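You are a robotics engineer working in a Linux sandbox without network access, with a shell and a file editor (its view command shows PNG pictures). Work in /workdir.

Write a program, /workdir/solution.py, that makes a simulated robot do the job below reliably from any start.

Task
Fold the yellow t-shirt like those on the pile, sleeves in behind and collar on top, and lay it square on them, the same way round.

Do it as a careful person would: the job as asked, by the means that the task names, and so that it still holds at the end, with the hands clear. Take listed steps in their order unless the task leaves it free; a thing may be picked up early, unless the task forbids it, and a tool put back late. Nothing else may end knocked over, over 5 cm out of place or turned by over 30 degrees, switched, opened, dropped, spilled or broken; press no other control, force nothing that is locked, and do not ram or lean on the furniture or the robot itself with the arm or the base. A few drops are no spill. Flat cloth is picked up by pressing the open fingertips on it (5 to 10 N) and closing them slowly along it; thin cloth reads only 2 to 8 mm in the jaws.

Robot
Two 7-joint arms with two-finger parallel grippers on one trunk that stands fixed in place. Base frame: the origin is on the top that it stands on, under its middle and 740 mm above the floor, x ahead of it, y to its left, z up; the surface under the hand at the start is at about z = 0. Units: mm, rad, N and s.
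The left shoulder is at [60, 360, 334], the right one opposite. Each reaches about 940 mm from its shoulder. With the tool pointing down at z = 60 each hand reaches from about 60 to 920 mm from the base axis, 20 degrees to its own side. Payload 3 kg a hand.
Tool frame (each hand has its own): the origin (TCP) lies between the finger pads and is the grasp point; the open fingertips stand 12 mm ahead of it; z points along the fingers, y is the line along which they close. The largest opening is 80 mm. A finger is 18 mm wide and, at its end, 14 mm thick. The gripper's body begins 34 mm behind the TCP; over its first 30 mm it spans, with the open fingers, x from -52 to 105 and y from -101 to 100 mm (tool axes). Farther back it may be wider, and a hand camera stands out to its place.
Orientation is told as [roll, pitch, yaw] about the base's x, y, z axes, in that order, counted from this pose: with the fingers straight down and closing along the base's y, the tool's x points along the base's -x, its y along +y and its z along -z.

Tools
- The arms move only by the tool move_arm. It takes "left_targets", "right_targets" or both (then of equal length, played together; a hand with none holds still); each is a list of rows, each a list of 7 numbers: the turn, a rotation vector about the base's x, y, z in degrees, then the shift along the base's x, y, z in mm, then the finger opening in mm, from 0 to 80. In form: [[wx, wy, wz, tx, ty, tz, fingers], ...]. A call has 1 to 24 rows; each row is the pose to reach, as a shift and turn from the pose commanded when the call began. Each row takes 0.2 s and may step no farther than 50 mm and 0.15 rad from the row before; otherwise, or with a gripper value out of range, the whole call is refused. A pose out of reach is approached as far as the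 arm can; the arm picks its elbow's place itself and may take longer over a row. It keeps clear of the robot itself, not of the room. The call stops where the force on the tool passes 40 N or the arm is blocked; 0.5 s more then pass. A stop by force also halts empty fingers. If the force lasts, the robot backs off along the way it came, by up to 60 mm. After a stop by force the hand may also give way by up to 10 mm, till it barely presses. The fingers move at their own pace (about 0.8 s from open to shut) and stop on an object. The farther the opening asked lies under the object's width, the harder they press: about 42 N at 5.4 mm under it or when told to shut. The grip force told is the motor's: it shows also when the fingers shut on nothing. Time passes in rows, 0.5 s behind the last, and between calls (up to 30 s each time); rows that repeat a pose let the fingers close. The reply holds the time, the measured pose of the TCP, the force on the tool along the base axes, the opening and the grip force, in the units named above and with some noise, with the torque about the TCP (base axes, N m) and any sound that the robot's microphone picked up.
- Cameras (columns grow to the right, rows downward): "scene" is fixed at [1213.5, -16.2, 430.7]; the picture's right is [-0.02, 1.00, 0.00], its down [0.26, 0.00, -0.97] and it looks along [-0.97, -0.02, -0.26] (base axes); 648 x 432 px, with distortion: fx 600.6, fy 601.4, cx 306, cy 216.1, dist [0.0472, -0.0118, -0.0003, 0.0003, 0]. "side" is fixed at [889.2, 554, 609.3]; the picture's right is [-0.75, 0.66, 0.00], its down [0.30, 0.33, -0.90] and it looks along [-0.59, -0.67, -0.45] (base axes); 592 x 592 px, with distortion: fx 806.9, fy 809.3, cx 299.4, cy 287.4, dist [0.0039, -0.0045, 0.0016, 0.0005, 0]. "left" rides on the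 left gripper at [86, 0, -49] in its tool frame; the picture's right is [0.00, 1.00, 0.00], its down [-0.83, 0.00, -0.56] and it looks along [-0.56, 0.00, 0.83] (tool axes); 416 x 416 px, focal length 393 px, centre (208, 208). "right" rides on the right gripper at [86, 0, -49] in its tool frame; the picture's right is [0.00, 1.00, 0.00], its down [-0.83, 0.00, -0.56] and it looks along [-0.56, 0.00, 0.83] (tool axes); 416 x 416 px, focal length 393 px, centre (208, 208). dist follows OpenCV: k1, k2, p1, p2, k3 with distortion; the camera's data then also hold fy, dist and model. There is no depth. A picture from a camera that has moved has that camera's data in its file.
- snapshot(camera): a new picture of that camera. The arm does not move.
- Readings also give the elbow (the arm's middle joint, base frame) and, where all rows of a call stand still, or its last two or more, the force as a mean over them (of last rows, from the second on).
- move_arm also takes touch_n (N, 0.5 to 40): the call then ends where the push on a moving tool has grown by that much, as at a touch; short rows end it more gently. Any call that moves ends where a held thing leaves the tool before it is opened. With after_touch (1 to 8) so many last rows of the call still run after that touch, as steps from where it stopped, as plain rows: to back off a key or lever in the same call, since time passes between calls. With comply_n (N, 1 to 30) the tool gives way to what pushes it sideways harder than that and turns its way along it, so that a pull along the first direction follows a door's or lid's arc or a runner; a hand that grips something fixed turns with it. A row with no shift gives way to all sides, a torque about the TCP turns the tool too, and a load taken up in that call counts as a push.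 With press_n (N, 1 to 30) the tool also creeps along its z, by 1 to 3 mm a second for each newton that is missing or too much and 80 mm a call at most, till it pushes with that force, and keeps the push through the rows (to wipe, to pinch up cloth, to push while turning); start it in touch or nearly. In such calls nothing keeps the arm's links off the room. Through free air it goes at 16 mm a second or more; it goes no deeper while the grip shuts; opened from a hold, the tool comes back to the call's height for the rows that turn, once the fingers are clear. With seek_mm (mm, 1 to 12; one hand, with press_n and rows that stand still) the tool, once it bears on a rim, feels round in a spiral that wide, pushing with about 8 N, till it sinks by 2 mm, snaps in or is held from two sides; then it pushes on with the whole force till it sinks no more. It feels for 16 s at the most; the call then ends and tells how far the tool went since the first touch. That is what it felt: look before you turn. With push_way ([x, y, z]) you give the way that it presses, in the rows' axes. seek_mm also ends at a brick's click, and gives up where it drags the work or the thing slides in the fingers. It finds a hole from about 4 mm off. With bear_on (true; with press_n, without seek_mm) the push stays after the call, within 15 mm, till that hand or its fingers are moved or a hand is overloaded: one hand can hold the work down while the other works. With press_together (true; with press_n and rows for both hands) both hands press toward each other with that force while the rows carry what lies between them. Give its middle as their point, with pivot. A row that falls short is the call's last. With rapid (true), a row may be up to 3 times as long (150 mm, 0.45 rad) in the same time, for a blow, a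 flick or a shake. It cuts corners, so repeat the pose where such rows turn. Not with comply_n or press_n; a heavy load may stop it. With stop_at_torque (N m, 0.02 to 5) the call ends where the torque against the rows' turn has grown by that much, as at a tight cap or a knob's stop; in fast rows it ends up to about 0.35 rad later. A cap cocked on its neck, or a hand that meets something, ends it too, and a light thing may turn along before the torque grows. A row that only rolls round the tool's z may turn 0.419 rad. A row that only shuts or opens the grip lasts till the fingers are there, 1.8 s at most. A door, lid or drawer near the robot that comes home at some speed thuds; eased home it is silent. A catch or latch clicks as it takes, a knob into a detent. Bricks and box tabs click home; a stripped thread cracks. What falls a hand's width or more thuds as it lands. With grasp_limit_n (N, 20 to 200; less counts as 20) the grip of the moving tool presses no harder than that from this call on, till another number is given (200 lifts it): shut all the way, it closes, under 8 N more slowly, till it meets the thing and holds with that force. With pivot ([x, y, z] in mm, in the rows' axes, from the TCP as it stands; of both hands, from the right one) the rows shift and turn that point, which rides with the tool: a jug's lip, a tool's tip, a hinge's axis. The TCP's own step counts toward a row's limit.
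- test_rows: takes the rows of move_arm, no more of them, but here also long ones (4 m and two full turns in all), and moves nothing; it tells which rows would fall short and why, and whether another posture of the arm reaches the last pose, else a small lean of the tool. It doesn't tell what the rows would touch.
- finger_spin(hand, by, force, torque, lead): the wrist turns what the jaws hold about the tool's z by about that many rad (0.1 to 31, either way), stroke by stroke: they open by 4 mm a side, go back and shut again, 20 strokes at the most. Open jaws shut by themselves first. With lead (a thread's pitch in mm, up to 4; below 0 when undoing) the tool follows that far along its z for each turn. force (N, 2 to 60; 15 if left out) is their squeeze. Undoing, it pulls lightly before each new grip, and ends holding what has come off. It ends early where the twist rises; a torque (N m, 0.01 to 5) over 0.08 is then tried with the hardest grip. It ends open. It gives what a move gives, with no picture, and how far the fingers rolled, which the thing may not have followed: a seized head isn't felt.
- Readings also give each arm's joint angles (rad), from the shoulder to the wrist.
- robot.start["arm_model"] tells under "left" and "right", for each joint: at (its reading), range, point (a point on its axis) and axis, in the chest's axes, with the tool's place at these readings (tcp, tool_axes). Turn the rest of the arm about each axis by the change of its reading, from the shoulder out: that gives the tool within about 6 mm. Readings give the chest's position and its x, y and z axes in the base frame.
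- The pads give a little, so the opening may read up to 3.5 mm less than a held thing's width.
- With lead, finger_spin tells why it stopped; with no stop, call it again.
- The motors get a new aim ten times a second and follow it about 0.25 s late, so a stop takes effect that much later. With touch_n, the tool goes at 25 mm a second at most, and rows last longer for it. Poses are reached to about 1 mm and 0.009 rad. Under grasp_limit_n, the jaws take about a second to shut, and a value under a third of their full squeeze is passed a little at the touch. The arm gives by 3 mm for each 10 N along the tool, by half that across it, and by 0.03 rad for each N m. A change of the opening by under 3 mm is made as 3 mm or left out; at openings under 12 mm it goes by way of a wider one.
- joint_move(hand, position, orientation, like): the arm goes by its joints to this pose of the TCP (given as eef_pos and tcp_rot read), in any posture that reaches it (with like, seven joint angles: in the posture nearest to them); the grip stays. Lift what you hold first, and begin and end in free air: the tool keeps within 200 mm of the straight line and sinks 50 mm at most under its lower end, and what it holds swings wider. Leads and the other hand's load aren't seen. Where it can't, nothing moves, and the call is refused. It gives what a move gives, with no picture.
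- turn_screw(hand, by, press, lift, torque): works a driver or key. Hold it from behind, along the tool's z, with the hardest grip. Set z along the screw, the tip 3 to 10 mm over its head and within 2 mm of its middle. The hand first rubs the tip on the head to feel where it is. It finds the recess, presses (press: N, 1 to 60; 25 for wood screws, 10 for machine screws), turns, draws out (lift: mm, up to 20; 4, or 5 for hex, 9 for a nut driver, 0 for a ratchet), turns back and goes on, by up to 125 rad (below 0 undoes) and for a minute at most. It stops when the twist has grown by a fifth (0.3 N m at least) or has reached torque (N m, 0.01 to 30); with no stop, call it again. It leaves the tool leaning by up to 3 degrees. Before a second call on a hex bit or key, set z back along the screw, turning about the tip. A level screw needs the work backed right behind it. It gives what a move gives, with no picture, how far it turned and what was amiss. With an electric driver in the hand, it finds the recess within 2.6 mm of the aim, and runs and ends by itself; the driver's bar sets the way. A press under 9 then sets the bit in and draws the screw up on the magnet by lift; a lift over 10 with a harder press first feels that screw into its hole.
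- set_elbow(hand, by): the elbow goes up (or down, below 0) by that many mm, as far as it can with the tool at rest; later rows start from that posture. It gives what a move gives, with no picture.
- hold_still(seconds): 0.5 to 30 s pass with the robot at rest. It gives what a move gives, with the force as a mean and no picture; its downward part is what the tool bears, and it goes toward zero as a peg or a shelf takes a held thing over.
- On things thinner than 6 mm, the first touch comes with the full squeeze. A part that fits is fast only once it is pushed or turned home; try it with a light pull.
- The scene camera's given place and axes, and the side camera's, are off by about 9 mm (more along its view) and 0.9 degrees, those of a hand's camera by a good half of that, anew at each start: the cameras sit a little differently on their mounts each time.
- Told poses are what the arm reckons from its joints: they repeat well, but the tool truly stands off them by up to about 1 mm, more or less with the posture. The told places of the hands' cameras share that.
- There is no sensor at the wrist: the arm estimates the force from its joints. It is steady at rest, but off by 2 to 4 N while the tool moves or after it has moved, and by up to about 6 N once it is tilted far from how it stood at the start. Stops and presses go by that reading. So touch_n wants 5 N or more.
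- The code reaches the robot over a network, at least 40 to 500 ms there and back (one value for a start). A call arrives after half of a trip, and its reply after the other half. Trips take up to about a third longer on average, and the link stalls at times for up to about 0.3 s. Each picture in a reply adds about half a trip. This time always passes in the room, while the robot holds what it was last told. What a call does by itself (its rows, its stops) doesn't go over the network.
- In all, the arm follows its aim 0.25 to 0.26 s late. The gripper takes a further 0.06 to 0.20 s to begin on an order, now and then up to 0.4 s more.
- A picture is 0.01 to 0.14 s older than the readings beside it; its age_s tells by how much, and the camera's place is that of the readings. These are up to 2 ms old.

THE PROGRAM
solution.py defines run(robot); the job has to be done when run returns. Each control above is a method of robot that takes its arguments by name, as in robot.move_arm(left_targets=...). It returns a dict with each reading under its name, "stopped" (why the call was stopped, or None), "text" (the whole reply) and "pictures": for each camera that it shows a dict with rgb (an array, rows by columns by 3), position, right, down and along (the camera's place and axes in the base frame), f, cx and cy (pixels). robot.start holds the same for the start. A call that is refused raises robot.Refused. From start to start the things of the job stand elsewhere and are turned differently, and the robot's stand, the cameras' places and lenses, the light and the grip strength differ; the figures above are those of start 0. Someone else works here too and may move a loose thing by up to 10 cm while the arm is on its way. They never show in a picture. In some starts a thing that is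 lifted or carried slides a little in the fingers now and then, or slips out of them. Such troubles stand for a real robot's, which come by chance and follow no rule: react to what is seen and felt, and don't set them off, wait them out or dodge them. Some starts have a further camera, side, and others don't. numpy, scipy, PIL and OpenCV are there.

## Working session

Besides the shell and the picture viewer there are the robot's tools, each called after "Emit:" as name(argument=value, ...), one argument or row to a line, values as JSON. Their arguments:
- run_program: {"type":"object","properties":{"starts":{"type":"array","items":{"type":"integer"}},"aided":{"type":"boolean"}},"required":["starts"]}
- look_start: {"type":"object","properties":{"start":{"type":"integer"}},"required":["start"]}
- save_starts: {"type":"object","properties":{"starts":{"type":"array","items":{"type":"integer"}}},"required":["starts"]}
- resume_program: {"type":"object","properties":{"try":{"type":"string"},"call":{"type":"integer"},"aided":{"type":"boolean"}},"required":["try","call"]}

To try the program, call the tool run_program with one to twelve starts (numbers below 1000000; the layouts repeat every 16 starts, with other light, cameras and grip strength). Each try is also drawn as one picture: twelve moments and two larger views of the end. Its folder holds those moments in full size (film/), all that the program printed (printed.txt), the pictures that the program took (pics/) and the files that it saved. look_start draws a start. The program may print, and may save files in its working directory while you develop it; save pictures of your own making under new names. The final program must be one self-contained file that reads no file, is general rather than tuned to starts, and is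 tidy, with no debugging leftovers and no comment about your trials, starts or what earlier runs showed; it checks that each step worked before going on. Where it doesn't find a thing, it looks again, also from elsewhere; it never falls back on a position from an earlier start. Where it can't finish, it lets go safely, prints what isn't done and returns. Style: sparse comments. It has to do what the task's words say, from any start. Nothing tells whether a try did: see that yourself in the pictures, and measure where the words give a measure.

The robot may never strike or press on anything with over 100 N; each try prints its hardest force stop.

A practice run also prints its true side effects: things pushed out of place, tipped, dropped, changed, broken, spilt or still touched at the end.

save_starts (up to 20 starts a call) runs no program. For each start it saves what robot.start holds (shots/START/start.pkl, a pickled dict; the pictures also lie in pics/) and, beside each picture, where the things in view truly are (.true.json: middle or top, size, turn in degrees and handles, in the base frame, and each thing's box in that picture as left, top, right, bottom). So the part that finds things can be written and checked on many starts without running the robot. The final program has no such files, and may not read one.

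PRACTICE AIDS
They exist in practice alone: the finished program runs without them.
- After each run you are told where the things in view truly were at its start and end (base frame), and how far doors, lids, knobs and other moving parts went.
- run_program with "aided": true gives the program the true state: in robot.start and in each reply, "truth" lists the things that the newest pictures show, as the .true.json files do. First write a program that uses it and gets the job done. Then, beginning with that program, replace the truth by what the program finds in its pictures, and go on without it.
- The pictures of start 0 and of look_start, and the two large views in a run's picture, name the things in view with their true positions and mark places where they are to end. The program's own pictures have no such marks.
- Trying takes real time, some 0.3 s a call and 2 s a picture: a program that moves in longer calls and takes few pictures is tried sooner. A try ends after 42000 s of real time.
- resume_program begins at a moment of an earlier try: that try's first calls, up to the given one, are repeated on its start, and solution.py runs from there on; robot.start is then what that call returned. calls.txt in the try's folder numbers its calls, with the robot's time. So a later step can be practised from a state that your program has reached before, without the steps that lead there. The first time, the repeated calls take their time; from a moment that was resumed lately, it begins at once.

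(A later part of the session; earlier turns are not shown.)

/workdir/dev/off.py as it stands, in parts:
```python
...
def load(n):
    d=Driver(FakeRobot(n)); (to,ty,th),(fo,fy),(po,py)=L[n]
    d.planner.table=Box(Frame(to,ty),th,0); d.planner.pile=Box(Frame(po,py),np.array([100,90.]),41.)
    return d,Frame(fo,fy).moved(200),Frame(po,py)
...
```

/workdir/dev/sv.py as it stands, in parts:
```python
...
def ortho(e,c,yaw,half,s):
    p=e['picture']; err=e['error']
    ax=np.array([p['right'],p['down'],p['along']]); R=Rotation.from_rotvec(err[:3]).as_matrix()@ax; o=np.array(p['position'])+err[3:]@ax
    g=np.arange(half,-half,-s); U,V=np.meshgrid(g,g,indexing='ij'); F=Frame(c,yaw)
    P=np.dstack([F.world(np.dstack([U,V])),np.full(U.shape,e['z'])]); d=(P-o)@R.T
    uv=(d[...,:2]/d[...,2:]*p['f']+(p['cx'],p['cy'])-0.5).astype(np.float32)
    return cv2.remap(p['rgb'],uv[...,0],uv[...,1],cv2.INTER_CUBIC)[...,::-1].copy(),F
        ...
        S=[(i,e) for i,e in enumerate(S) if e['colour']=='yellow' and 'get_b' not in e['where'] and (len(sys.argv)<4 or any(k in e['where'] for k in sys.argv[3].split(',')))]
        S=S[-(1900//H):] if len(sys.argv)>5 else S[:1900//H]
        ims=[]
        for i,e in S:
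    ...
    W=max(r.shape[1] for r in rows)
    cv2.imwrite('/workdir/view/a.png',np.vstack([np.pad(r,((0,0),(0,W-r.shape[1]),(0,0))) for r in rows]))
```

Emit:
run_program(
  starts=[0,1,2,3,5,6,8,10,11,12,13,15],
  aided=true,
)

```text
start 0: the program ran to its end; ended at 342 s after 156 calls; force stops 0; side effects: none; picture: runs/016_start0/film.png
truly, at the start (base frame, mm): yellow t-shirt middle [302.0, -37.0, 2.0], its own corners (two of the hem, then the upper outer ends) [[298.0, -291.0, 2.0], [58.0, -109.0, 2.0], [180.0, 183.0, 3.0], [546.0, -95.0, 3.0]], the middle of its top edge [411.0, 107.0, 2.0], 100% lying open; folded t-shirt middle [476.0, -429.0, 30.0], turned -80.0 degrees; folded t-shirt middle [474.0, -425.0, 10.0], turned -82.0 degrees
truly, at the end (base frame, mm): yellow t-shirt middle [462.0, -428.0, 52.0], its own corners (two of the hem, then the upper outer ends) [[543.0, -374.0, 54.0], [565.0, -454.0, 51.0], [466.0, -385.0, 62.0], [479.0, -442.0, 45.0]], the middle of its top edge [553.0, -416.0, 56.0], 29% lying open; folded t-shirt middle [476.0, -429.0, 30.0], turned -80.0 degrees; folded t-shirt middle [474.0, -425.0, 10.0], turned -82.0 degrees

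start 1: the program ran to its end; ended at 363 s after 179 calls; force stops 0; side effects: none; picture: runs/016_start1/film.png
truly, at the start (base frame, mm): yellow t-shirt middle [396.0, -105.0, 2.0], its own corners (two of the hem, then the upper outer ends) [[161.0, -202.0, 2.0], [233.0, 90.0, 2.0], [549.0, 94.0, 3.0], [439.0, -353.0, 3.0]], the middle of its top edge [571.0, -148.0, 2.0], 100% lying open; folded t-shirt middle [279.0, -448.0, 30.0], turned -90.0 degrees; folded t-shirt middle [284.0, -443.0, 10.0], turned -93.0 degrees
truly, at the end (base frame, mm): yellow t-shirt middle [258.0, -449.0, 56.0], its own corners (two of the hem, then the upper outer ends) [[351.0, -411.0, 57.0], [365.0, -489.0, 56.0], [252.0, -413.0, 58.0], [234.0, -412.0, 46.0]], the middle of its top edge [297.0, -483.0, 70.0], 28% lying open; folded t-shirt middle [279.0, -448.0, 30.0], turned -90.0 degrees; folded t-shirt middle [284.0, -443.0, 10.0], turned -93.0 degrees

start 2: the program ran to its end; ended at 439 s after 203 calls; force stops 0; side effects: none; picture: runs/016_start2/film.png
truly, at the start (base frame, mm): yellow t-shirt middle [273.0, -49.0, 2.0], its own corners (two of the hem, then the upper outer ends) [[317.0, -299.0, 2.0], [47.0, -166.0, 3.0], [111.0, 144.0, 3.0], [524.0, -60.0, 3.0]], the middle of its top edge [353.0, 113.0, 2.0], 100% lying open; folded t-shirt middle [491.0, -379.0, 30.0], turned -22.0 degrees; folded t-shirt middle [485.0, -370.0, 10.0], turned -24.0 degrees
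truly, at the end (base frame, mm): yellow t-shirt middle [485.0, -395.0, 52.0], its own corners (two of the hem, then the upper outer ends) [[489.0, -287.0, 55.0], [577.0, -316.0, 56.0], [456.0, -381.0, 62.0], [458.0, -398.0, 46.0]], the middle of its top edge [521.0, -318.0, 56.0], 30% lying open; folded t-shirt middle [491.0, -379.0, 30.0], turned -22.0 degrees; folded t-shirt middle [485.0, -370.0, 10.0], turned -24.0 degrees

start 3: the program ran to its end; ended at 357 s after 157 calls; force stops 1, the hardest at 49 N; side effects: none; picture: runs/016_start3/film.png
truly, at the start (base frame, mm): yellow t-shirt middle [277.0, 1.0, 2.0], its own corners (two of the hem, then the upper outer ends) [[463.0, 175.0, 2.0], [498.0, -124.0, 3.0], [204.0, -239.0, 3.0], [150.0, 218.0, 3.0]], the middle of its top edge [98.0, -20.0, 2.0], 100% lying open; folded t-shirt middle [402.0, 322.0, 30.0], turned 67.0 degrees; folded t-shirt middle [399.0, 320.0, 10.0], turned 64.0 degrees
truly, at the end (base frame, mm): yellow t-shirt middle [414.0, 316.0, 53.0], its own corners (two of the hem, then the upper outer ends) [[308.0, 321.0, 46.0], [343.0, 388.0, 53.0], [388.0, 272.0, 59.0], [424.0, 280.0, 49.0]], the middle of its top edge [327.0, 344.0, 48.0], 27% lying open; folded t-shirt middle [402.0, 322.0, 30.0], turned 67.0 degrees; folded t-shirt middle [399.0, 320.0, 10.0], turned 64.0 degrees

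start 5: the program ran to its end; ended at 364 s after 169 calls; force stops 0; side effects: none; picture: runs/016_start5/film.png
truly, at the start (base frame, mm): yellow t-shirt middle [424.0, -41.0, 2.0], its own corners (two of the hem, then the upper outer ends) [[243.0, -220.0, 2.0], [199.0, 78.0, 3.0], [490.0, 201.0, 3.0], [557.0, -254.0, 3.0]], the middle of its top edge [602.0, -15.0, 2.0], 100% lying open; folded t-shirt middle [316.0, -510.0, 30.0], turned -112.0 degrees; folded t-shirt middle [319.0, -507.0, 10.0], turned -114.0 degrees
truly, at the end (base frame, mm): yellow t-shirt middle [301.0, -503.0, 51.0], its own corners (two of the hem, then the upper outer ends) [[393.0, -495.0, 52.0], [367.0, -583.0, 51.0], [311.0, -466.0, 55.0], [297.0, -536.0, 45.0]], the middle of its top edge [397.0, -521.0, 43.0], 29% lying open; folded t-shirt middle [316.0, -510.0, 30.0], turned -112.0 degrees; folded t-shirt middle [319.0, -507.0, 10.0], turned -114.0 degrees

start 6: the program ran to its end; ended at 320 s after 137 calls; force stops 0; side effects: none; picture: runs/016_start6/film.png
truly, at the start (base frame, mm): yellow t-shirt middle [431.0, 19.0, 2.0], its own corners (two of the hem, then the upper outer ends) [[265.0, -174.0, 2.0], [197.0, 119.0, 3.0], [477.0, 266.0, 3.0], [581.0, -182.0, 3.0]], the middle of its top edge [606.0, 60.0, 2.0], 100% lying open; folded t-shirt middle [391.0, -389.0, 30.0], turned -77.0 degrees; folded t-shirt middle [395.0, -379.0, 10.0], turned -79.0 degrees
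truly, at the end (base frame, mm): yellow t-shirt middle [374.0, -391.0, 52.0], its own corners (two of the hem, then the upper outer ends) [[459.0, -324.0, 53.0], [483.0, -415.0, 53.0], [365.0, -346.0, 55.0], [375.0, -418.0, 47.0]], the middle of its top edge [462.0, -369.0, 47.0], 29% lying open; folded t-shirt middle [391.0, -389.0, 30.0], turned -77.0 degrees; folded t-shirt middle [395.0, -379.0, 10.0], turned -79.0 degrees

start 8: the program ran to its end; ended at 410 s after 172 calls; force stops 0; side effects: none; picture: runs/016_start8/film.png
truly, at the start (base frame, mm): yellow t-shirt middle [263.0, -52.0, 2.0], its own corners (two of the hem, then the upper outer ends) [[501.0, 38.0, 2.0], [420.0, -252.0, 3.0], [104.0, -246.0, 3.0], [228.0, 197.0, 3.0]], the middle of its top edge [90.0, -3.0, 2.0], 100% lying open; folded t-shirt middle [430.0, 268.0, 30.0], turned 84.0 degrees; folded t-shirt middle [425.0, 264.0, 10.0], turned 81.0 degrees
truly, at the end (base frame, mm): yellow t-shirt middle [444.0, 268.0, 52.0], its own corners (two of the hem, then the upper outer ends) [[345.0, 235.0, 49.0], [353.0, 327.0, 53.0], [430.0, 226.0, 63.0], [475.0, 228.0, 50.0]], the middle of its top edge [350.0, 276.0, 49.0], 29% lying open; folded t-shirt middle [430.0, 268.0, 30.0], turned 84.0 degrees; folded t-shirt middle [425.0, 264.0, 10.0], turned 81.0 degrees

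start 10: the program ran to its end; ended at 398 s after 169 calls; force stops 0; side effects: none; picture: runs/016_start10/film.png
truly, at the start (base frame, mm): yellow t-shirt middle [370.0, -83.0, 2.0], its own corners (two of the hem, then the upper outer ends) [[268.0, -316.0, 2.0], [117.0, -55.0, 3.0], [343.0, 167.0, 3.0], [573.0, -231.0, 3.0]], the middle of its top edge [526.0, 7.0, 2.0], 100% lying open; folded t-shirt middle [253.0, -545.0, 30.0], turned -115.0 degrees; folded t-shirt middle [255.0, -543.0, 10.0], turned -118.0 degrees
truly, at the end (base frame, mm): yellow t-shirt middle [242.0, -537.0, 53.0], its own corners (two of the hem, then the upper outer ends) [[345.0, -545.0, 52.0], [311.0, -608.0, 49.0], [263.0, -496.0, 55.0], [254.0, -542.0, 45.0]], the middle of its top edge [323.0, -575.0, 50.0], 27% lying open; folded t-shirt middle [253.0, -545.0, 30.0], turned -115.0 degrees; folded t-shirt middle [255.0, -543.0, 10.0], turned -118.0 degrees

start 11: the program ran to its end; ended at 286 s after 116 calls; force stops 0; side effects: none; picture: runs/016_start11/film.png
truly, at the start (base frame, mm): yellow t-shirt middle [297.0, -39.0, 2.0], its own corners (two of the hem, then the upper outer ends) [[112.0, -214.0, 2.0], [75.0, 85.0, 3.0], [369.0, 202.0, 3.0], [426.0, -255.0, 3.0]], the middle of its top edge [475.0, -17.0, 2.0], 100% lying open; folded t-shirt middle [285.0, -442.0, 30.0], turned -62.0 degrees; folded t-shirt middle [287.0, -434.0, 10.0], turned -65.0 degrees
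truly, at the end (base frame, mm): yellow t-shirt middle [354.0, -106.0, 4.0], its own corners (two of the hem, then the upper outer ends) [[165.0, -255.0, 2.0], [153.0, -66.0, 16.0], [451.0, -102.0, 10.0], [478.0, -301.0, 3.0]], the middle of its top edge [530.0, -63.0, 2.0], 83% lying open; folded t-shirt middle [285.0, -442.0, 30.0], turned -62.0 degrees; folded t-shirt middle [287.0, -434.0, 10.0], turned -65.0 degrees
Not finished: the sides are not folded in

start 12: the program ran to its end; ended at 402 s after 176 calls; force stops 2, the hardest at 63 N; side effects: none; picture: runs/016_start12/film.png
truly, at the start (base frame, mm): yellow t-shirt middle [296.0, -41.0, 2.0], its own corners (two of the hem, then the upper outer ends) [[135.0, -238.0, 2.0], [60.0, 54.0, 3.0], [336.0, 207.0, 3.0], [451.0, -239.0, 3.0]], the middle of its top edge [470.0, 4.0, 2.0], 100% lying open
truly, at the end (base frame, mm): yellow t-shirt middle [267.0, -476.0, 53.0], its own corners (two of the hem, then the upper outer ends) [[334.0, -392.0, 49.0], [384.0, -456.0, 52.0], [253.0, -445.0, 59.0], [264.0, -463.0, 45.0]], the middle of its top edge [334.0, -416.0, 50.0], 28% lying open; folded t-shirt middle [281.0, -465.0, 30.0], turned -57.0 degrees; folded t-shirt middle [281.0, -459.0, 10.0], turned -60.0 degrees
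Not finished: an arm is blocked

start 13: the program ran to its end; ended at 404 s after 189 calls; force stops 0; side effects: none; picture: runs/016_start13/film.png
truly, at the start (base frame, mm): yellow t-shirt middle [369.0, 47.0, 2.0], its own corners (two of the hem, then the upper outer ends) [[206.0, -148.0, 2.0], [133.0, 144.0, 3.0], [411.0, 295.0, 3.0], [522.0, -152.0, 3.0]], the middle of its top edge [543.0, 91.0, 2.0], 100% lying open; folded t-shirt middle [467.0, -354.0, 30.0], turned -125.0 degrees; folded t-shirt middle [468.0, -350.0, 10.0], turned -128.0 degrees
truly, at the end (base frame, mm): yellow t-shirt middle [454.0, -345.0, 52.0], its own corners (two of the hem, then the upper outer ends) [[545.0, -381.0, 53.0], [507.0, -451.0, 57.0], [464.0, -333.0, 55.0], [462.0, -307.0, 50.0]], the middle of its top edge [527.0, -395.0, 47.0], 30% lying open; folded t-shirt middle [467.0, -354.0, 30.0], turned -125.0 degrees; folded t-shirt middle [468.0, -350.0, 10.0], turned -128.0 degrees

start 15: the program ran to its end; ended at 400 s after 157 calls; force stops 0; side effects: none; picture: runs/016_start15/film.png
truly, at the start (base frame, mm): yellow t-shirt middle [326.0, -101.0, 2.0], its own corners (two of the hem, then the upper outer ends) [[213.0, -328.0, 2.0], [75.0, -60.0, 3.0], [311.0, 150.0, 3.0], [521.0, -260.0, 3.0]], the middle of its top edge [487.0, -19.0, 2.0], 100% lying open; folded t-shirt middle [344.0, -564.0, 30.0], turned -50.0 degrees; folded t-shirt middle [343.0, -563.0, 10.0], turned -53.0 degrees
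truly, at the end (base frame, mm): yellow t-shirt middle [335.0, -577.0, 52.0], its own corners (two of the hem, then the upper outer ends) [[374.0, -479.0, 52.0], [443.0, -558.0, 52.0], [317.0, -551.0, 51.0], [322.0, -585.0, 46.0]], the middle of its top edge [398.0, -509.0, 49.0], 30% lying open; folded t-shirt middle [344.0, -564.0, 30.0], turned -50.0 degrees; folded t-shirt middle [343.0, -563.0, 10.0], turned -53.0 degrees
```

```bash
cd /workdir; for s in 0 1 2 3 5 6 8 10 11 12 13 15; do echo "== $s"; grep -E "STATION|MATCH|PERFORMED F|PACKET|STOP|REFUSED|NOT IN|FAILED|leant" runs/016_start$s/log.txt | grep -v "MATCH ()" | awk '!/STATION/ || $0 !~ /^STATION (\[[^]]*\] -?[0-9]+) -> \1/' | cut -c1-150; done | grep -v "^STATION" ; python3 - <<'E'
import re
s=open('dev/sv.py').read()
s=s.replace("""][:1900//H]""","""]
        S=S[-(1900//H):] if len(sys.argv)>5 else S[:1900//H]""")
open('dev/sv.py','w').write(s)
E
cat > dev/fin.py <<'E'
# usage: fin.py RUN [H]: last view of the packet on the pile, in the pile's frame, with the pile's box
import sys; A=sys.argv; sys.argv=['x']; __name__='x'
exec(open('/workdir/dev/sv.py').read())
H=int(A[2]) if len(A)>2 else 400; ims=[]
for f in sorted(glob.glob(f'/workdir/runs/{A[1]}_start*/seen.pkl'),key=lambda f:int(f.split('start')[1].split('/')[0])):
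    S=[e for e in pickle.load(open(f,'rb')) if 'square' in e['where']]
    if not S: continue
    for e in ([S[0],S[-1]] if len(A)>3 else S[-1:]):
        im,F=ortho(e,e['pile'][0],e['pile'][1],140,280/H); im=cv2.resize(im,(H,H)); k=H/280
        cv2.rectangle(im,(int(H/2-90*k),int(H/2-100*k)),(int(H/2+90*k),int(H/2+100*k)),(255,0,255),1)
        cv2.putText(im,f.split('/')[-2],(3,14),0,.5,(255,0,255),1); ims.append(im)
n=1900//H//2*2
ims+=[ims[0]*0]*(-len(ims)%n)
cv2.imwrite('/workdir/view/a.png',np.vstack([np.hstack(ims[i:i+n]) for i in range(0,len(ims),n)]))
E
python3 dev/fin.py 016 310 both
```

```text
== 0
MATCH (1,) [443. -40.] 53.0 stray 4.7 [90, 92, 90, 86, 83]
MATCH (1, -1) [445. -44.] 51.7 stray 4.7 [88, 91, 92, 88, 86] [88, 91, 90, 90, 89]
MATCH (1, -1) [415. -95.] 51.6 stray 4.9 [88, 90, 91, 88, 86] [87, 90, 89, 89, 89]
PACKET [ 352. -171.] -130.6 [193. 185.] rel pile [-74. 279.] -141.3
PACKET [ 462. -141.] 9.0 [193. 185.] rel pile [ 37. 287.] -1.6
PACKET [ 472. -429.] 8.7 [197. 188.] rel pile [-5.  2.] -1.8
== 1
MATCH (1,) [389. -98.] -13.9 stray 4.3 [91, 91, 89, 86, 85]
MATCH (1, -1) [ 387. -100.] -14.6 stray 5.7 [89, 91, 90, 87, 84] [87, 91, 89, 87, 85]
MATCH (1, -1) [ 387. -100.] -43.7 stray 6.0 [89, 91, 90, 88, 86] [87, 91, 89, 88, 86]
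PERFORMED False
MATCH (1, -1) [ 390. -102.] -44.2 stray 14.4 [90, 92, 91, 88, 85] [88, 93, 91, 89, 85]
PACKET [321. -34.] 136.9 [198. 187.] rel pile [ 41. 416.] 137.2
PACKET [ 343. -142.] 3.1 [196. 188.] rel pile [ 63. 308.] 3.3
PACKET [ 270. -445.] 5.4 [187. 197.] rel pile [-8.  5.] 5.6
NOT IN PLACE yellow square_up/slide
PACKET [ 270. -445.] 5.4 [188. 197.] rel pile [-8.  5.] 5.6
NOT IN PLACE yellow square_up/slide
PACKET [ 270. -445.] 5.5 [187. 197.] rel pile [-8.  5.] 5.7
== 2
MATCH (1,) [414. -55.] 39.6 stray 3.4 [93, 93, 90, 90, 89]
PERFORMED False
MATCH (1,) [415. -58.] 40.3 stray 11.7 [94, 93, 90, 87, 86]
MATCH (1, -1) [415. -62.] 39.4 stray 4.6 [89, 91, 90, 90, 89] [88, 91, 90, 90, 90]
MATCH (1, -1) [416. -64.] -34.9 stray 5.3 [91, 90, 91, 90, 90] [89, 92, 90, 90, 90]
PERFORMED False
MATCH (1, -1) [419. -66.] -35.0 stray 13.2 [91, 91, 91, 91, 93] [89, 92, 91, 91, 92]
PACKET [341. -10.] 145.0 [194. 192.] rel pile [290. 275.] 76.2
PACKET [ 342. -139.] 68.2 [199. 193.] rel pile [171. 227.] -0.7
PACKET [ 486. -386.] 67.3 [197. 194.] rel pile [-7.  4.] -1.6
PACKET [ 490. -385.] 67.3 [196. 193.] rel pile [-5.  0.] -1.6
== 3
MATCH (1,) [288.  -5.] -173.1 stray 4.8 [88, 86, 82, 81, 77]
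MATCH (1, -1) [288.   3.] -172.7 stray 5.1 [89, 88, 84, 82, 78] [92, 86, 83, 83, 81]
MATCH (1, -1) [409. -49.] -113.2 stray 7.6 [90, 89, 85, 82, 79] [93, 87, 83, 83, 82]
PACKET [447.  41.] 67.1 [190. 180.] rel pile [-150.  243.] -90.3
PACKET [401.   1.] 154.3 [190. 180.] rel pile [-123.  297.] -2.9
#132 move_arm 14 8 lay_on_pile/perform t=305.4 (117s) STOP stopped in row 14 (left hand): the force on the tool passed its limit at 49 N (the readings
MOVE FAILED lay_on_pile/perform
MOVE FAILED lay_on_pile/perform
MOVE FAILED lay_on_pile/perform/lift
PACKET [409. 322.] 159.1 [194. 176.] rel pile [-7. -2.] 1.9
PACKET [407. 322.] 158.6 [193. 175.] rel pile [-5. -1.] 1.4
== 5
MATCH (1,) [413. -37.] 9.0 stray 5.7 [91, 90, 87, 83, 81]
MATCH (1, -1) [412. -43.] 8.1 stray 4.5 [89, 90, 88, 85, 83] [89, 90, 87, 86, 84]
PACKET [299. -58.] -173.1 [203. 189.] rel pile [-178.  416.] -152.1
PACKET [ 341. -140.] -23.1 [204. 192.] rel pile [-110.  355.] -2.1
PERFORMED False
PACKET [ 335. -135.] -25.5 [203. 192.] rel pile [-118.  357.] -4.4
PACKET [ 309. -510.] -19.0 [200. 194.] rel pile [-7. -2.] 2.1
PACKET [ 311. -510.] -18.9 [200. 194.] rel pile [-5. -1.] 2.2
PACKET [ 312. -510.] -18.9 [201. 195.] rel pile [-4. -1.] 2.2
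== 6
MATCH (1,) [418.  23.] 13.1 stray 5.8 [90, 91, 88, 83, 80]
MATCH (1, -1) [407.  34.] 19.5 stray 10.0 [96, 92, 87, 83, 80] [90, 93, 88, 82, 76]
PACKET [309.  -1.] -164.9 [189. 188.] rel pile [ 11. 398.] -178.2
PACKET [ 394. -143.] 10.3 [193. 188.] rel pile [ 62. 240.] -3.2
PACKET [ 383. -390.] 14.1 [195. 188.] rel pile [-6.  2.] 0.6
== 8
MATCH (1,) [299.  -7.] 163.9 stray 3.4 [90, 91, 87, 85, 83]
MATCH (1, -1) [304.  -6.] 164.2 stray 5.5 [87, 89, 86, 83, 81] [91, 88, 84, 83, 83]
MATCH (1, -1) [ 395. -104.] 119.4 stray 4.7 [88, 87, 85, 82, 81] [90, 87, 84, 83, 82]
PACKET [ 444. -194.] -59.1 [195. 185.] rel pile [-65. 459.] 127.0
PACKET [463.   4.] 176.4 [196. 187.] rel pile [-61. 261.] 2.1
PACKET [432. 274.] 176.9 [200. 187.] rel pile [-4. -4.] 2.6
PACKET [432. 273.] 176.7 [200. 187.] rel pile [-4. -4.] 2.4
== 10
MATCH (1,) [419. -82.] 30.0 stray 8.2 [86, 90, 85, 81, 77]
MATCH (1, -1) [418. -89.] 28.5 stray 7.6 [84, 89, 88, 84, 81] [88, 89, 87, 85, 83]
MATCH (1, -1) [417. -87.] 58.8 stray 7.4 [85, 89, 88, 85, 82] [87, 89, 87, 85, 84]
PACKET [ 368. -173.] -120.1 [186. 184.] rel pile [-50. 388.] -95.4
PACKET [ 339. -138.] -25.6 [189. 183.] rel pile [-93. 407.] -0.6
PACKET [ 246. -540.] -28.3 [190. 188.] rel pile [-7.  3.] -3.3
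PACKET [ 249. -542.] -27.0 [191. 187.] rel pile [-4.  2.] -2.0
== 11
MATCH (1,) [346. -81.] 6.5 stray 4.9 [89, 93, 93, 92, 91]
MOVE FAILED fold_sides/perform
PERFORMED False
MATCH (1,) [346. -81.] 6.5 stray 4.4 [89, 93, 92, 92, 91]
MOVE FAILED fold_sides/perform
PERFORMED False
MATCH (1,) [347. -81.] 6.5 stray 4.4 [89, 93, 92, 92, 91]
MOVE FAILED fold_sides/perform
PERFORMED False
MATCH (1,) [346. -81.] 6.5 stray 4.6 [89, 93, 92, 92, 92]
MOVE FAILED fold_sides/perform
PERFORMED False
MATCH (1,) [346. -81.] 6.5 stray 4.5 [89, 93, 92, 92, 91]
== 12
#40 move_arm 7 7 fold_sides/bring/slide t=95.7 (22s) STOP stopped in row 2 (left hand): the force on the tool passed its limit at 63 N (the readings a
MOVE FAILED fold_sides/bring/slide
#42 move_arm 7 7 fold_sides/bring/slide t=98.3 (35s) STOP stopped in row 3 (left hand): the force on the tool passed its limit at 60 N (the readings a
MOVE FAILED fold_sides/bring/slide
MATCH (1,) [376. -86.] 13.4 stray 11.1 [90, 89, 86, 84, 74]
MATCH (1, -1) [375. -89.] 13.4 stray 12.8 [87, 88, 85, 84, 74] [83, 88, 85, 83, 80]
MATCH (1, -1) [373. -86.] 73.5 stray 14.2 [89, 89, 85, 82, 73] [85, 90, 86, 83, 77]
PACKET [ 346. -181.] -105.8 [188. 180.] rel pile [211. 202.] -139.2
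PACKET [ 338. -141.] 30.0 [191. 180.] rel pile [225. 241.] -3.3
PACKET [ 276. -473.] 35.3 [196. 176.] rel pile [-9. -3.] 2.1
MOVE FAILED square_up/slide/lift
MOVE FAILED square_up/slide/lift
MOVE FAILED square_up/slide/lift
MOVE FAILED square_up/slide/lift
MOVE FAILED withdraw/lift
MOVE FAILED withdraw/lift
MOVE FAILED withdraw/lift
MOVE FAILED withdraw/lift
== 13
MATCH (1,) [361.  44.] 3.9 stray 6.3 [96, 93, 90, 85, 85]
MATCH (1, -1) [361.  42.] 2.8 stray 8.1 [90, 92, 92, 93, 90] [86, 93, 93, 92, 90]
MATCH (1, -1) [420.  42.] 2.8 stray 9.1 [91, 93, 91, 93, 91] [85, 94, 93, 92, 91]
PACKET [321.  37.] -177.6 [189. 196.] rel pile [-342.  239.] -142.7
PACKET [456. -69.] -35.5 [193. 199.] rel pile [-172.  228.] -0.3
PACKET [ 460. -354.] -38.0 [195. 198.] rel pile [-5. -3.] -2.8
PACKET [ 460. -354.] -38.1 [196. 196.] rel pile [-5. -3.] -2.9
PACKET [ 460. -354.] -37.8 [196. 196.] rel pile [-5. -2.] -2.6
== 15
MATCH (1,) [ 403. -151.] 28.5 stray 11.6 [100, 96, 93, 88, 83]
MATCH (1, -1) [ 403. -154.] 27.6 stray 6.0 [94, 93, 91, 85, 81] [97, 94, 89, 86, 82]
MATCH (1, -1) [ 402. -153.] 57.6 stray 7.4 [96, 94, 91, 86, 82] [96, 94, 90, 85, 82]
MOVE FAILED fold_in_half/perform
PACKET [ 347. -244.] -120.0 [189. 201.] rel pile [210. 244.] -160.5
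PACKET [399.  -1.] 38.8 [193. 201.] rel pile [409. 393.] -1.9
PACKET [ 342. -570.] 40.9 [195. 199.] rel pile [-6. -1.] 0.3
```

View /workdir/view/a.png

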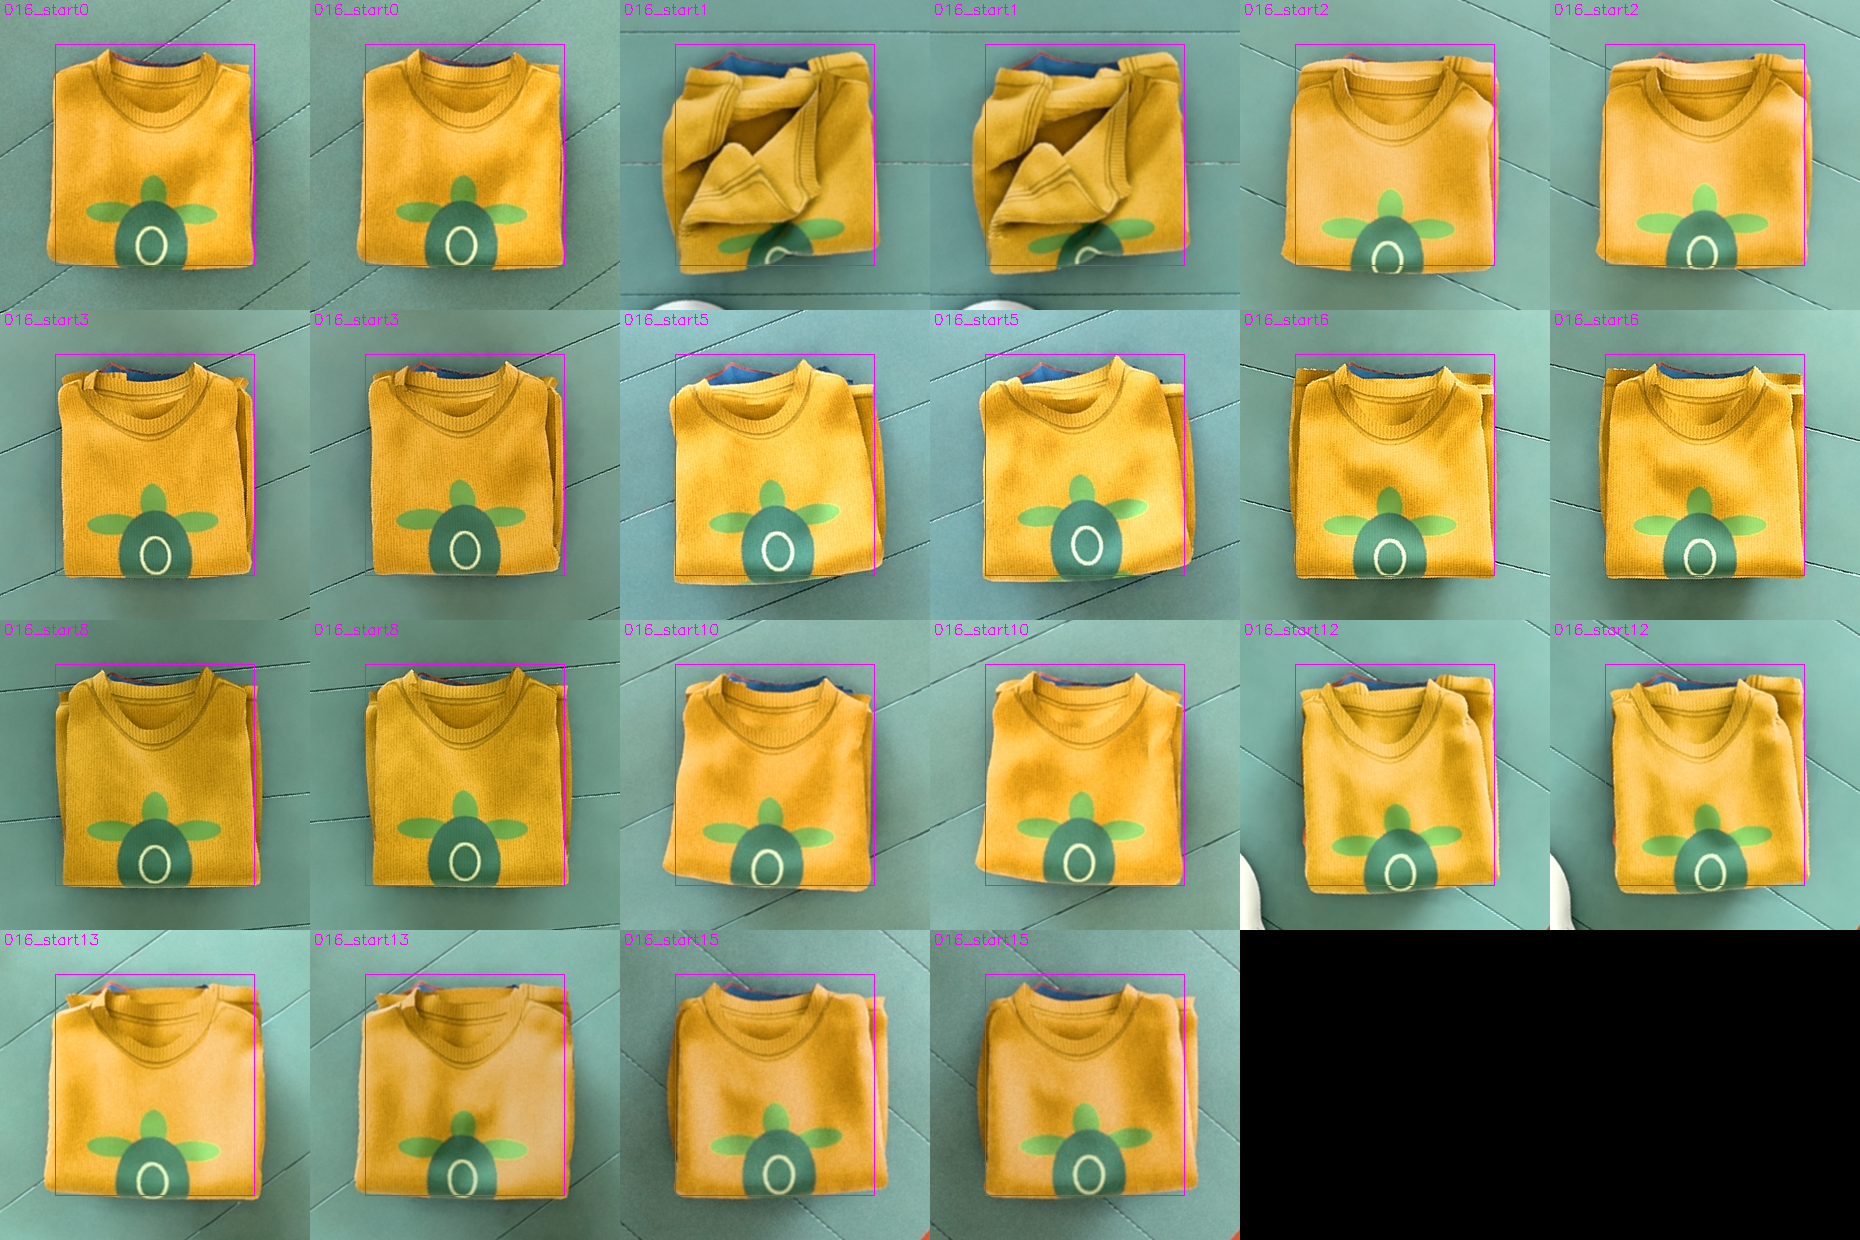

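```bash
cd /workdir && c() { cut -c1-210 | sed 's/  */ /g'; }; echo == 1; tail -n 75 runs/016_start1/log.txt | grep -v FOUND | head -48 | c; echo == 11; grep -B12 -A8 -m1 "MOVE FAILED" runs/016_start11/log.txt | c; echo == 12; grep -B8 -A8 -m1 "MOVE FAILED" runs/016_start12/log.txt | c;  grep -B12 -A6 -m1 "MOVE FAILED square" runs/016_start12/log.txt | c
```

```text
== 1
 r [354.2, -24.3, 411.2] [ 0. 34. 90.] F [0.56, 0.1, -0.33] op 79.9 q [ 0.71 -0.04 0.29 1.89 -0.31 1.8 -0.56]
PACKET [321. -34.] 136.9 [198. 187.] rel pile [ 41. 416.] 137.2
STATION [321. -34.] 137 -> [ 340. -140.] 0 1s
#131 move_arm 1 lay_on_pile/slide t=265.5 (2s) left joints allow a turn about the tool's z of: [4.014, -1.745]
 l [321.5, -33.7, 251.4] [ -0. -1. -35.] F [2.05, 1.49, -0.11] op 79.9 q [ 0.93 -0.12 0.06 2.44 0.01 0.82 0.37]
#133 move_arm 6 lay_on_pile/slide t=267.8 (14s) left joints allow a turn about the tool's z of: [4.887, -2.443]
 l [320.3, -34.1, 28.7] [ -0. 0. -36.] F [1.6, 0.4, -0.1] op 79.9 q [ 0.96 0.43 0.02 2.45 -0.03 0.26 0.39]
#134 move_arm 3 7 lay_on_pile/slide/settle t=269.3 (48s) left joints allow a turn about the tool's z of: [4.887, -2.443]
 l [321.3, -34.2, 22.1] [ 0. -0. -35.] F [2.2, 2.6, 4.5] op 79.9 q [ 0.97 0.45 0.01 2.45 -0.03 0.24 0.4 ]
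#135 move_arm 3 7 lay_on_pile/slide/settle t=270.6 (43s) left joints allow a turn about the tool's z of: [4.887, -2.443]
 l [321.1, -33.8, 21.3] [ -0. 0. -35.] F [1.9, 4.4, 6.0] op 79.9 q [ 0.95 0.46 0.03 2.45 -0.02 0.24 0.38]
#136 move_arm 21 7 lay_on_pile/slide t=275.6 (171s) left joints allow a turn about the tool's z of: [2.443, -4.538]
 l [339.4, -140.6, 21.0] [ 0. 0. -172.] F [-0.6, 4.2, 7.2] op 79.9 q [ 0.54 0.71 0.48 2.06 -0.64 0.53 -1.51]
#137 move_arm 6 lay_on_pile/slide/lift t=277.5 (31s) left joints allow a turn about the tool's z of: [2.269, -3.84]
 l [338.7, -139.0, 249.0] [ 1. 1. -172.] F [1.8, 1.1, -0.2] op 79.9 q [ 0.27 0.23 0.82 2.09 -0.23 0.89 -1.78]
PACKET [ 343. -142.] 3.1 [196. 188.] rel pile [ 63. 308.] 3.3
STATION [ 343. -142.] 3 -> [ 343. -142.] 3 1s
COST 1.6
#145 move_arm 9 lay_on_pile/perform/go_to t=294.0 (2s) left joints allow a turn about the tool's z of: [2.793, -2.793] right joints allow a turn about the tool's z of: [3.84, -3.142]
 l [423.2, -63.2, 252.3] [ -6. -7. -87.] F [2.1, 0.6, -0.5] op 79.9 q [ 0.44 0.12 0.39 2.15 0.15 0.86 -0.79]
 r [427.8, -210.6, 251.6] [ 6. -6. 93.] F [-1.3, 0.5, 0.1] op 79.9 q [ 0.3 -0.3 0.04 2.61 0.18 0.92 -1.41]
#146 move_arm 1 lay_on_pile/perform t=295.1 (1s) left joints allow a turn about the tool's z of: [2.793, -2.793] right joints allow a turn about the tool's z of: [3.84, -3.142]
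 l [423.2, -63.2, 252.2] [ -6. -7. -87.] F [2.03, 0.7, -0.53] op 61.9 q [ 0.44 0.12 0.39 2.15 0.15 0.86 -0.79]
 r [427.8, -210.5, 251.6] [ 6. -6. 93.] F [-1.3, 0.53, 0.06] op 61.9 q [ 0.3 -0.3 0.04 2.61 0.18 0.92 -1.41]
#149 move_arm 6 lay_on_pile/perform t=297.7 (9s) left joints allow a turn about the tool's z of: [3.665, -0.873] right joints allow a turn about the tool's z of: [4.014, -3.142]
 l [422.7, -64.3, 28.0] [ -7. -7. -87.] F [1.2, 1.8, -0.5] op 61.9 q [ 0.5 0.61 0.31 2.17 -0. 0.38 -0.76]
 r [429.0, -210.3, 28.4] [ 8. -7. 93.] F [-1.5, 2.5, 0.9] op 61.9 q [ 0.27 0.34 0.12 2.62 0.43 0.3 -1.66]
#150 move_arm 3 8 lay_on_pile/perform/settle t=299.1 (34s) left joints allow a turn about the tool's z of: [3.665, -0.873] right joints allow a turn about the tool's z of: [3.665, -3.142]
 l [422.1, -64.4, 18.2] [ -6. -7. -86.] F [0.4, 1.4, 3.8] op 61.6 q [ 0.52 0.62 0.3 2.17 -0.01 0.35 -0.74]
 r [427.9, -210.2, 20.5] [ 7. -8. 93.] F [1.1, 0.2, 0.3] op 61.9 q [ 0.24 0.36 0.14 2.62 0.45 0.27 -1.7 ]
#151 move_arm 3 8 lay_on_pile/perform/settle t=300.5 (35s) left joints allow a turn about the tool's z of: [3.665, -0.698] right joints allow a turn about the tool's z of: [3.491, -3.142]
 l [422.4, -64.0, 18.3] [ -7. -7. -87.] F [-2.0, 4.3, 8.5] op 61.2 q [ 0.52 0.63 0.3 2.16 -0.01 0.36 -0.75]
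 r [427.9, -210.1, 18.5] [ 7. -7. 93.] F [-3.3, 2.1, 8.6] op 61.2 q [ 0.26 0.37 0.14 2.62 0.45 0.25 -1.68]
#152 move_arm 3 8 lay_on_pile/perform/settle t=301.8 (32s) left joints allow a turn about the tool's z of: [3.665, -0.873] right joints allow a turn about the tool's z of: [3.665, -3.142]
 l [422.5, -64.0, 18.3] [ -7. -7. -87.] F [-2.4, 4.3, 8.6] op 60.8 q [ 0.52 0.63 0.3 2.16 -0.01 0.36 -0.75]
 r [428.3, -210.3, 18.9] [ 7. -8. 93.] F [-5.9, 2.1, 10.0] op 60.8 q [ 0.25 0.37 0.14 2.61 0.45 0.26 -1.69]
#153 move_arm 14 8 lay_on_pile/perform t=305.4 (80s) left joints allow a turn about the tool's z of: [3.491, -0.873] right joints allow a turn about the tool's z of: [4.189, -2.967]
 l [398.3, -65.6, 17.2] [-14. -8. -87.] F [5.5, -0.9, 5.5] op 6.5 q [ 0.4 0.65 0.42 2.16 0.07 0.45 -0.84]
 r [404.4, -212.4, 18.0] [16. -8. 92.] F [2.5, 2.7, 8.3] op 7.9 q [ 0.24 0.36 0.13 2.6 0.42 0.44 -1.67]
#154 move_arm 24 lay_on_pile/perform t=311.2 (88s) left joints allow a turn about the tool's z of: [3.84, -2.793] right joints allow a turn about the tool's z of: [1.745, -2.443]
 l [224.1, -248.8, 225.1] [-28. -6. -88.] F [2.1, 0.8, -1.1] op 5.0 q [ 0.58 0.51 0.69 1.82 0.22 0.99 -0.48]
 r [227.2, -395.3, 225.3] [29. -6. 91.] F [0.1, 1.8, -0.8] op 6.8 q [-0.04 -0.76 -0.18 2.99 -0.1 1.43 -1.72]
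#155 move_arm 12 lay_on_pile/perform t=314.4 (43s) left joints allow a turn about the tool's z of: [3.665, -2.618] right joints allow a turn about the tool's z of: [1.92, -2.094]
 l [203.8, -375.9, 227.6] [-35. -8. -89.] F [3.5, 2.4, -2.7] op 5.0 q [ 0.84 0.92 0.65 1.19 0.13 1.21 -0.37]
 r [202.9, -523.0, 228.7] [28. -8. 89.] F [-0.6, 1.6, -1.1] op 6.8 q [-0.3 -0.67 -0.4 2.89 -0.39 1.4 -1.97]
#158 move_arm 24 lay_on_pile/perform t=321.4 (129s) left joints allow a turn about the tool's z of: [3.316, -2.793] right joints allow a turn about the tool's z of: [4.887, -1.396]
 l [424.0, -371.8, 76.7] [ -5. -12. -89.] F [2.6, 0.4, -0.3] op 38.2 q [ 0.92 1.22 0.32 0.87 -0.16 0.96 -0.48]
 r [423.2, -529.2, 76.8] [ 5. -12. 89.] F [-1.0, 0.9, -0.2] op 37.8 q [-0.12 0.21 -0.32 2.59 0.41 0.55 -2.38]
== 11
FOUND 4 yellow fold_sides call 63
MATCH (1,) [346. -81.] 6.5 stray 4.9 [89, 93, 93, 92, 91]
COST 4.2
#66 move_arm 16 fold_sides/perform/go_to t=167.4 (3s) left joints allow a turn about the tool's z of: [4.887, -1.047] right joints allow a turn about the tool's z of: [1.396, -4.887]
 l [193.5, -238.0, 251.3] [-14. 11. 3.] F [0.8, -0.1, 1.1] op 30.2 q [ 1.32 0.2 -0. 2.08 0.36 0.69 1.12]
 r [451.7, -293.6, 252.1] [ 12. 2. -24.] F [-0.6, -1.4, -0.2] op 79.9 q [ 0.38 -0.39 -0.28 2.71 0.14 0.74 0.44]
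#67 move_arm 1 fold_sides/perform t=168.9 (1s) left joints allow a turn about the tool's z of: [4.887, -1.047] right joints allow a turn about the tool's z of: [1.396, -4.887]
 l [193.4, -238.1, 251.4] [-14. 11. 2.] F [0.79, -0.07, 1.44] op 30.2 q [ 1.32 0.2 -0. 2.08 0.36 0.69 1.12]
 r [451.6, -293.6, 251.9] [ 12. 2. -24.] F [-0.62, -1.43, -0.25] op 31.9 q [ 0.38 -0.39 -0.28 2.71 0.14 0.74 0.44]
#70 move_arm 7 fold_sides/perform t=172.1 (2s) left hand out of reach, approached as far as the arm can: row 5 (row 5: the arm would meet the robot's body; short by 13.0 mm and 0.017 rad) left joints allow a 
 l [191.6, -241.9, 101.5] [-0. 0. 6.] F [-0.3, -1.3, 1.0] op 30.2 q [ 1.45 0.53 -0.1 1.97 0.09 0.64 1.41]
 r [451.5, -290.9, 87.6] [ 2. 0. -25.] F [-1.0, -0.6, -0.1] op 31.9 q [ 0.48 0.12 -0.28 2.74 0.21 0.27 0.45]
MOVE FAILED fold_sides/perform
#71 move_arm 7 fold_sides/perform/lift t=174.4 (2s) left joints allow a turn about the tool's z of: [4.887, -0.873] right joints allow a turn about the tool's z of: [1.396, -4.887]
 l [192.8, -238.6, 265.1] [-12. 8. 3.] F [0.5, 0.5, 0.4] op 30.2 q [ 1.36 0.18 -0.04 2.06 0.29 0.72 1.2 ]
 r [451.1, -292.0, 252.9] [ 6. 4. -25.] F [0.6, -0.2, -1.7] op 31.9 q [ 0.48 -0.36 -0.35 2.66 0. 0.83 0.58]
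#72 move_arm 16 fold_sides/perform/lift t=178.7 (3s) left joints allow a turn about the tool's z of: [5.934, -1.396] right joints allow a turn about the tool's z of: [1.571, -5.061]
 l [341.5, 232.4, 311.6] [-1. 15. 56.] F [-0.3, -0.5, 0.5] op 30.2 q [ 0.74 -0.79 -0.44 2.79 -0.04 1.13 1.43]
 r [451.2, -292.2, 311.7] [ 5. 4. -27.] F [0.2, -0.3, -2.0] op 31.9 q [ 0.45 -0.46 -0.31 2.57 -0.02 1. 0.66]
PERFORMED False
#75 move_arm 1 fold_sides t=186.2 (1s) right joints allow a turn about the tool's z of: [2.618, -2.967]
== 12
 l [373.6, 107.6, 14.4] [ -0. -0. -83.] F [-2.2, -0.4, 12.6] op 80.0 q [ 0.66 0.39 0.02 2.66 -0.01 0.1 -0.76]
 r [436.0, -133.5, 15.0] [-0. -0. 6.] F [0.2, -1.1, 5.3] op 80.0 q [ 0.55 0.43 -0. 2.55 0. 0.16 0.44]
#39 move_arm 3 7 fold_sides/bring/slide/settle t=94.7 (29s) left joints allow a turn about the tool's z of: [3.665, -3.665] right joints allow a turn about the tool's z of: [2.443, -4.887]
 l [372.6, 108.1, 14.9] [ -0. 0. -83.] F [2.8, -0.4, 2.0] op 80.0 q [ 0.67 0.38 0. 2.66 -0.02 0.1 -0.76]
 r [436.4, -133.5, 14.6] [-0. -0. 6.] F [-5.1, -3.7, 17.7] op 80.0 q [ 0.55 0.43 -0. 2.55 0. 0.16 0.44]
#40 move_arm 7 7 fold_sides/bring/slide t=95.7 (22s) STOP stopped in row 2 (left hand): the force on the tool passed its limit at 63 N (the readings are from after the stop); the commanded pose is now the measu
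 l [373.1, 107.9, 14.5] [ -0. 0. -83.] F [1.1, 1.1, 3.5] op 80.0 q [ 0.66 0.39 0.01 2.66 -0.01 0.1 -0.76]
 r [436.6, -134.0, 15.6] [-0. -0. 6.] F [-0.9, 0.7, 2.4] op 80.0 q [ 0.55 0.43 -0. 2.55 0. 0.16 0.44]
MOVE FAILED fold_sides/bring/slide
#41 move_arm 3 7 fold_sides/bring/slide/settle t=97.0 (38s) left joints allow a turn about the tool's z of: [3.665, -3.665] right joints allow a turn about the tool's z of: [2.443, -4.887]
 l [373.0, 107.9, 14.1] [ -0. -0. -83.] F [0.5, 4.5, 20.4] op 80.0 q [ 0.66 0.39 0.01 2.66 -0.02 0.1 -0.76]
 r [436.4, -133.2, 15.1] [0. 0. 6.] F [0.3, 0.4, 5.0] op 80.0 q [0.54 0.43 0. 2.55 0. 0.17 0.44]
#42 move_arm 7 7 fold_sides/bring/slide t=98.3 (35s) STOP stopped in row 3 (left hand): the force on the tool passed its limit at 60 N (the readings are from after the stop); the commanded pose is now the measu
 l [394.3, 95.6, 14.8] [ 0. 0. -83.] F [0.2, 0.0, 1.9] op 80.0 q [ 0.66 0.41 0. 2.58 -0.02 0.15 -0.75]
 r [458.2, -145.5, 15.4] [0. 0. 5.] F [-1.9, 0.3, 1.7] op 80.0 q [0.49 0.44 0. 2.51 0. 0.19 0.4 ]
MOVE FAILED fold_sides/bring/slide
#43 move_arm 3 7 fold_sides/bring/slide/settle t=99.9 (39s) left joints allow a turn about the tool's z of: [3.665, -3.665] right joints allow a turn about the tool's z of: [2.443, -4.887]
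#163 move_arm 1 square_up/slide t=385.7 (1s) left joints allow a turn about the tool's z of: [3.142, -3.665]
 l [277.9, -464.0, 247.8] [ 17. -46. -127.] F [-0.54, 1.11, -2.98] op 80.0 q [ 0.89 0.91 0.58 1.34 0.22 0.29 -1.17]
#165 move_arm 6 square_up/slide t=388.1 (10s) left joints allow a turn about the tool's z of: [2.793, -2.967]
 l [276.9, -467.2, 68.8] [ 0. -24. -117.] F [2.4, 0.1, -0.5] op 80.0 q [ 1.17 1.38 0.28 0.62 0.04 0.87 -0.88]
#166 move_arm 3 7 square_up/slide/settle t=389.4 (31s) left hand out of reach, approached as far as the arm can: row 3 (row 3: the arm is stretched; short by 0.0 mm and 0.0 rad) left joints allow a turn about 
 l [277.3, -468.6, 64.5] [ 0. -24. -117.] F [2.5, 2.45, 1.79] op 80.0 q [ 1.18 1.44 0.28 0.52 0.04 0.9 -0.88]
#167 move_arm 3 7 square_up/slide/settle t=390.8 (31s) left joints allow a turn about the tool's z of: [2.793, -2.967]
 l [277.3, -468.7, 64.0] [ -0. -24. -117.] F [1.5, 3.8, 5.7] op 80.0 q [ 1.18 1.46 0.29 0.5 0.04 0.92 -0.88]
#168 move_arm 2 7 square_up/slide t=392.0 (21s) left joints allow a turn about the tool's z of: [2.793, -2.967]
 l [281.3, -462.2, 62.9] [ -0. -23. -119.] F [0.9, 0.6, 6.7] op 80.0 q [ 1.2 1.53 0.29 0.35 0.03 1.01 -0.92]
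#169 move_arm 7 square_up/slide/lift t=393.5 (20s) left hand out of reach, approached as far as the arm can: row 2 (row 2: the arm would meet the other arm; short by 4.0 mm and 0.017 rad) left joints allow a 
 l [281.8, -459.6, 109.3] [ -3. -25. -119.] F [2.4, 0.5, -1.6] op 80.0 q [ 1.19 1.52 0.32 0.24 0.06 1.15 -0.94]
MOVE FAILED square_up/slide/lift
#170 move_arm 24 square_up/slide/lift t=395.0 (1s) left hand out of reach, approached as far as the arm can: row 3 (row 3: the arm would meet the other arm; short by 4.0 mm and 0.017 rad) left joints allow a 
 l [285.2, -441.2, 114.4] [ -10. -25. -114.] F [1.9, 0.7, -3.3] op 80.0 q [ 1.18 1.58 0.35 0.11 0.1 1.29 -0.9 ]
 r [401.5, -432.1, 351.1] [ 2. 2. -20.] F [-1.2, -0.5, 1.2] op 79.4 q [-0.26 -0.63 0.03 2.61 0.06 1.19 0.09]
MOVE FAILED square_up/slide/lift
#171 move_arm 9 square_up/slide/lift t=396.0 (1s) left hand out of reach, approached as far as the arm can: row 1 (row 1: the arm would meet the other arm; short by 8.0 mm and 0.122 rad) left joints allow a t
 l [285.2, -441.3, 114.6] [ -10. -25. -114.] F [2.0, 0.7, -3.2] op 80.0 q [ 1.18 1.58 0.35 0.11 0.1 1.29 -0.9 ]
```

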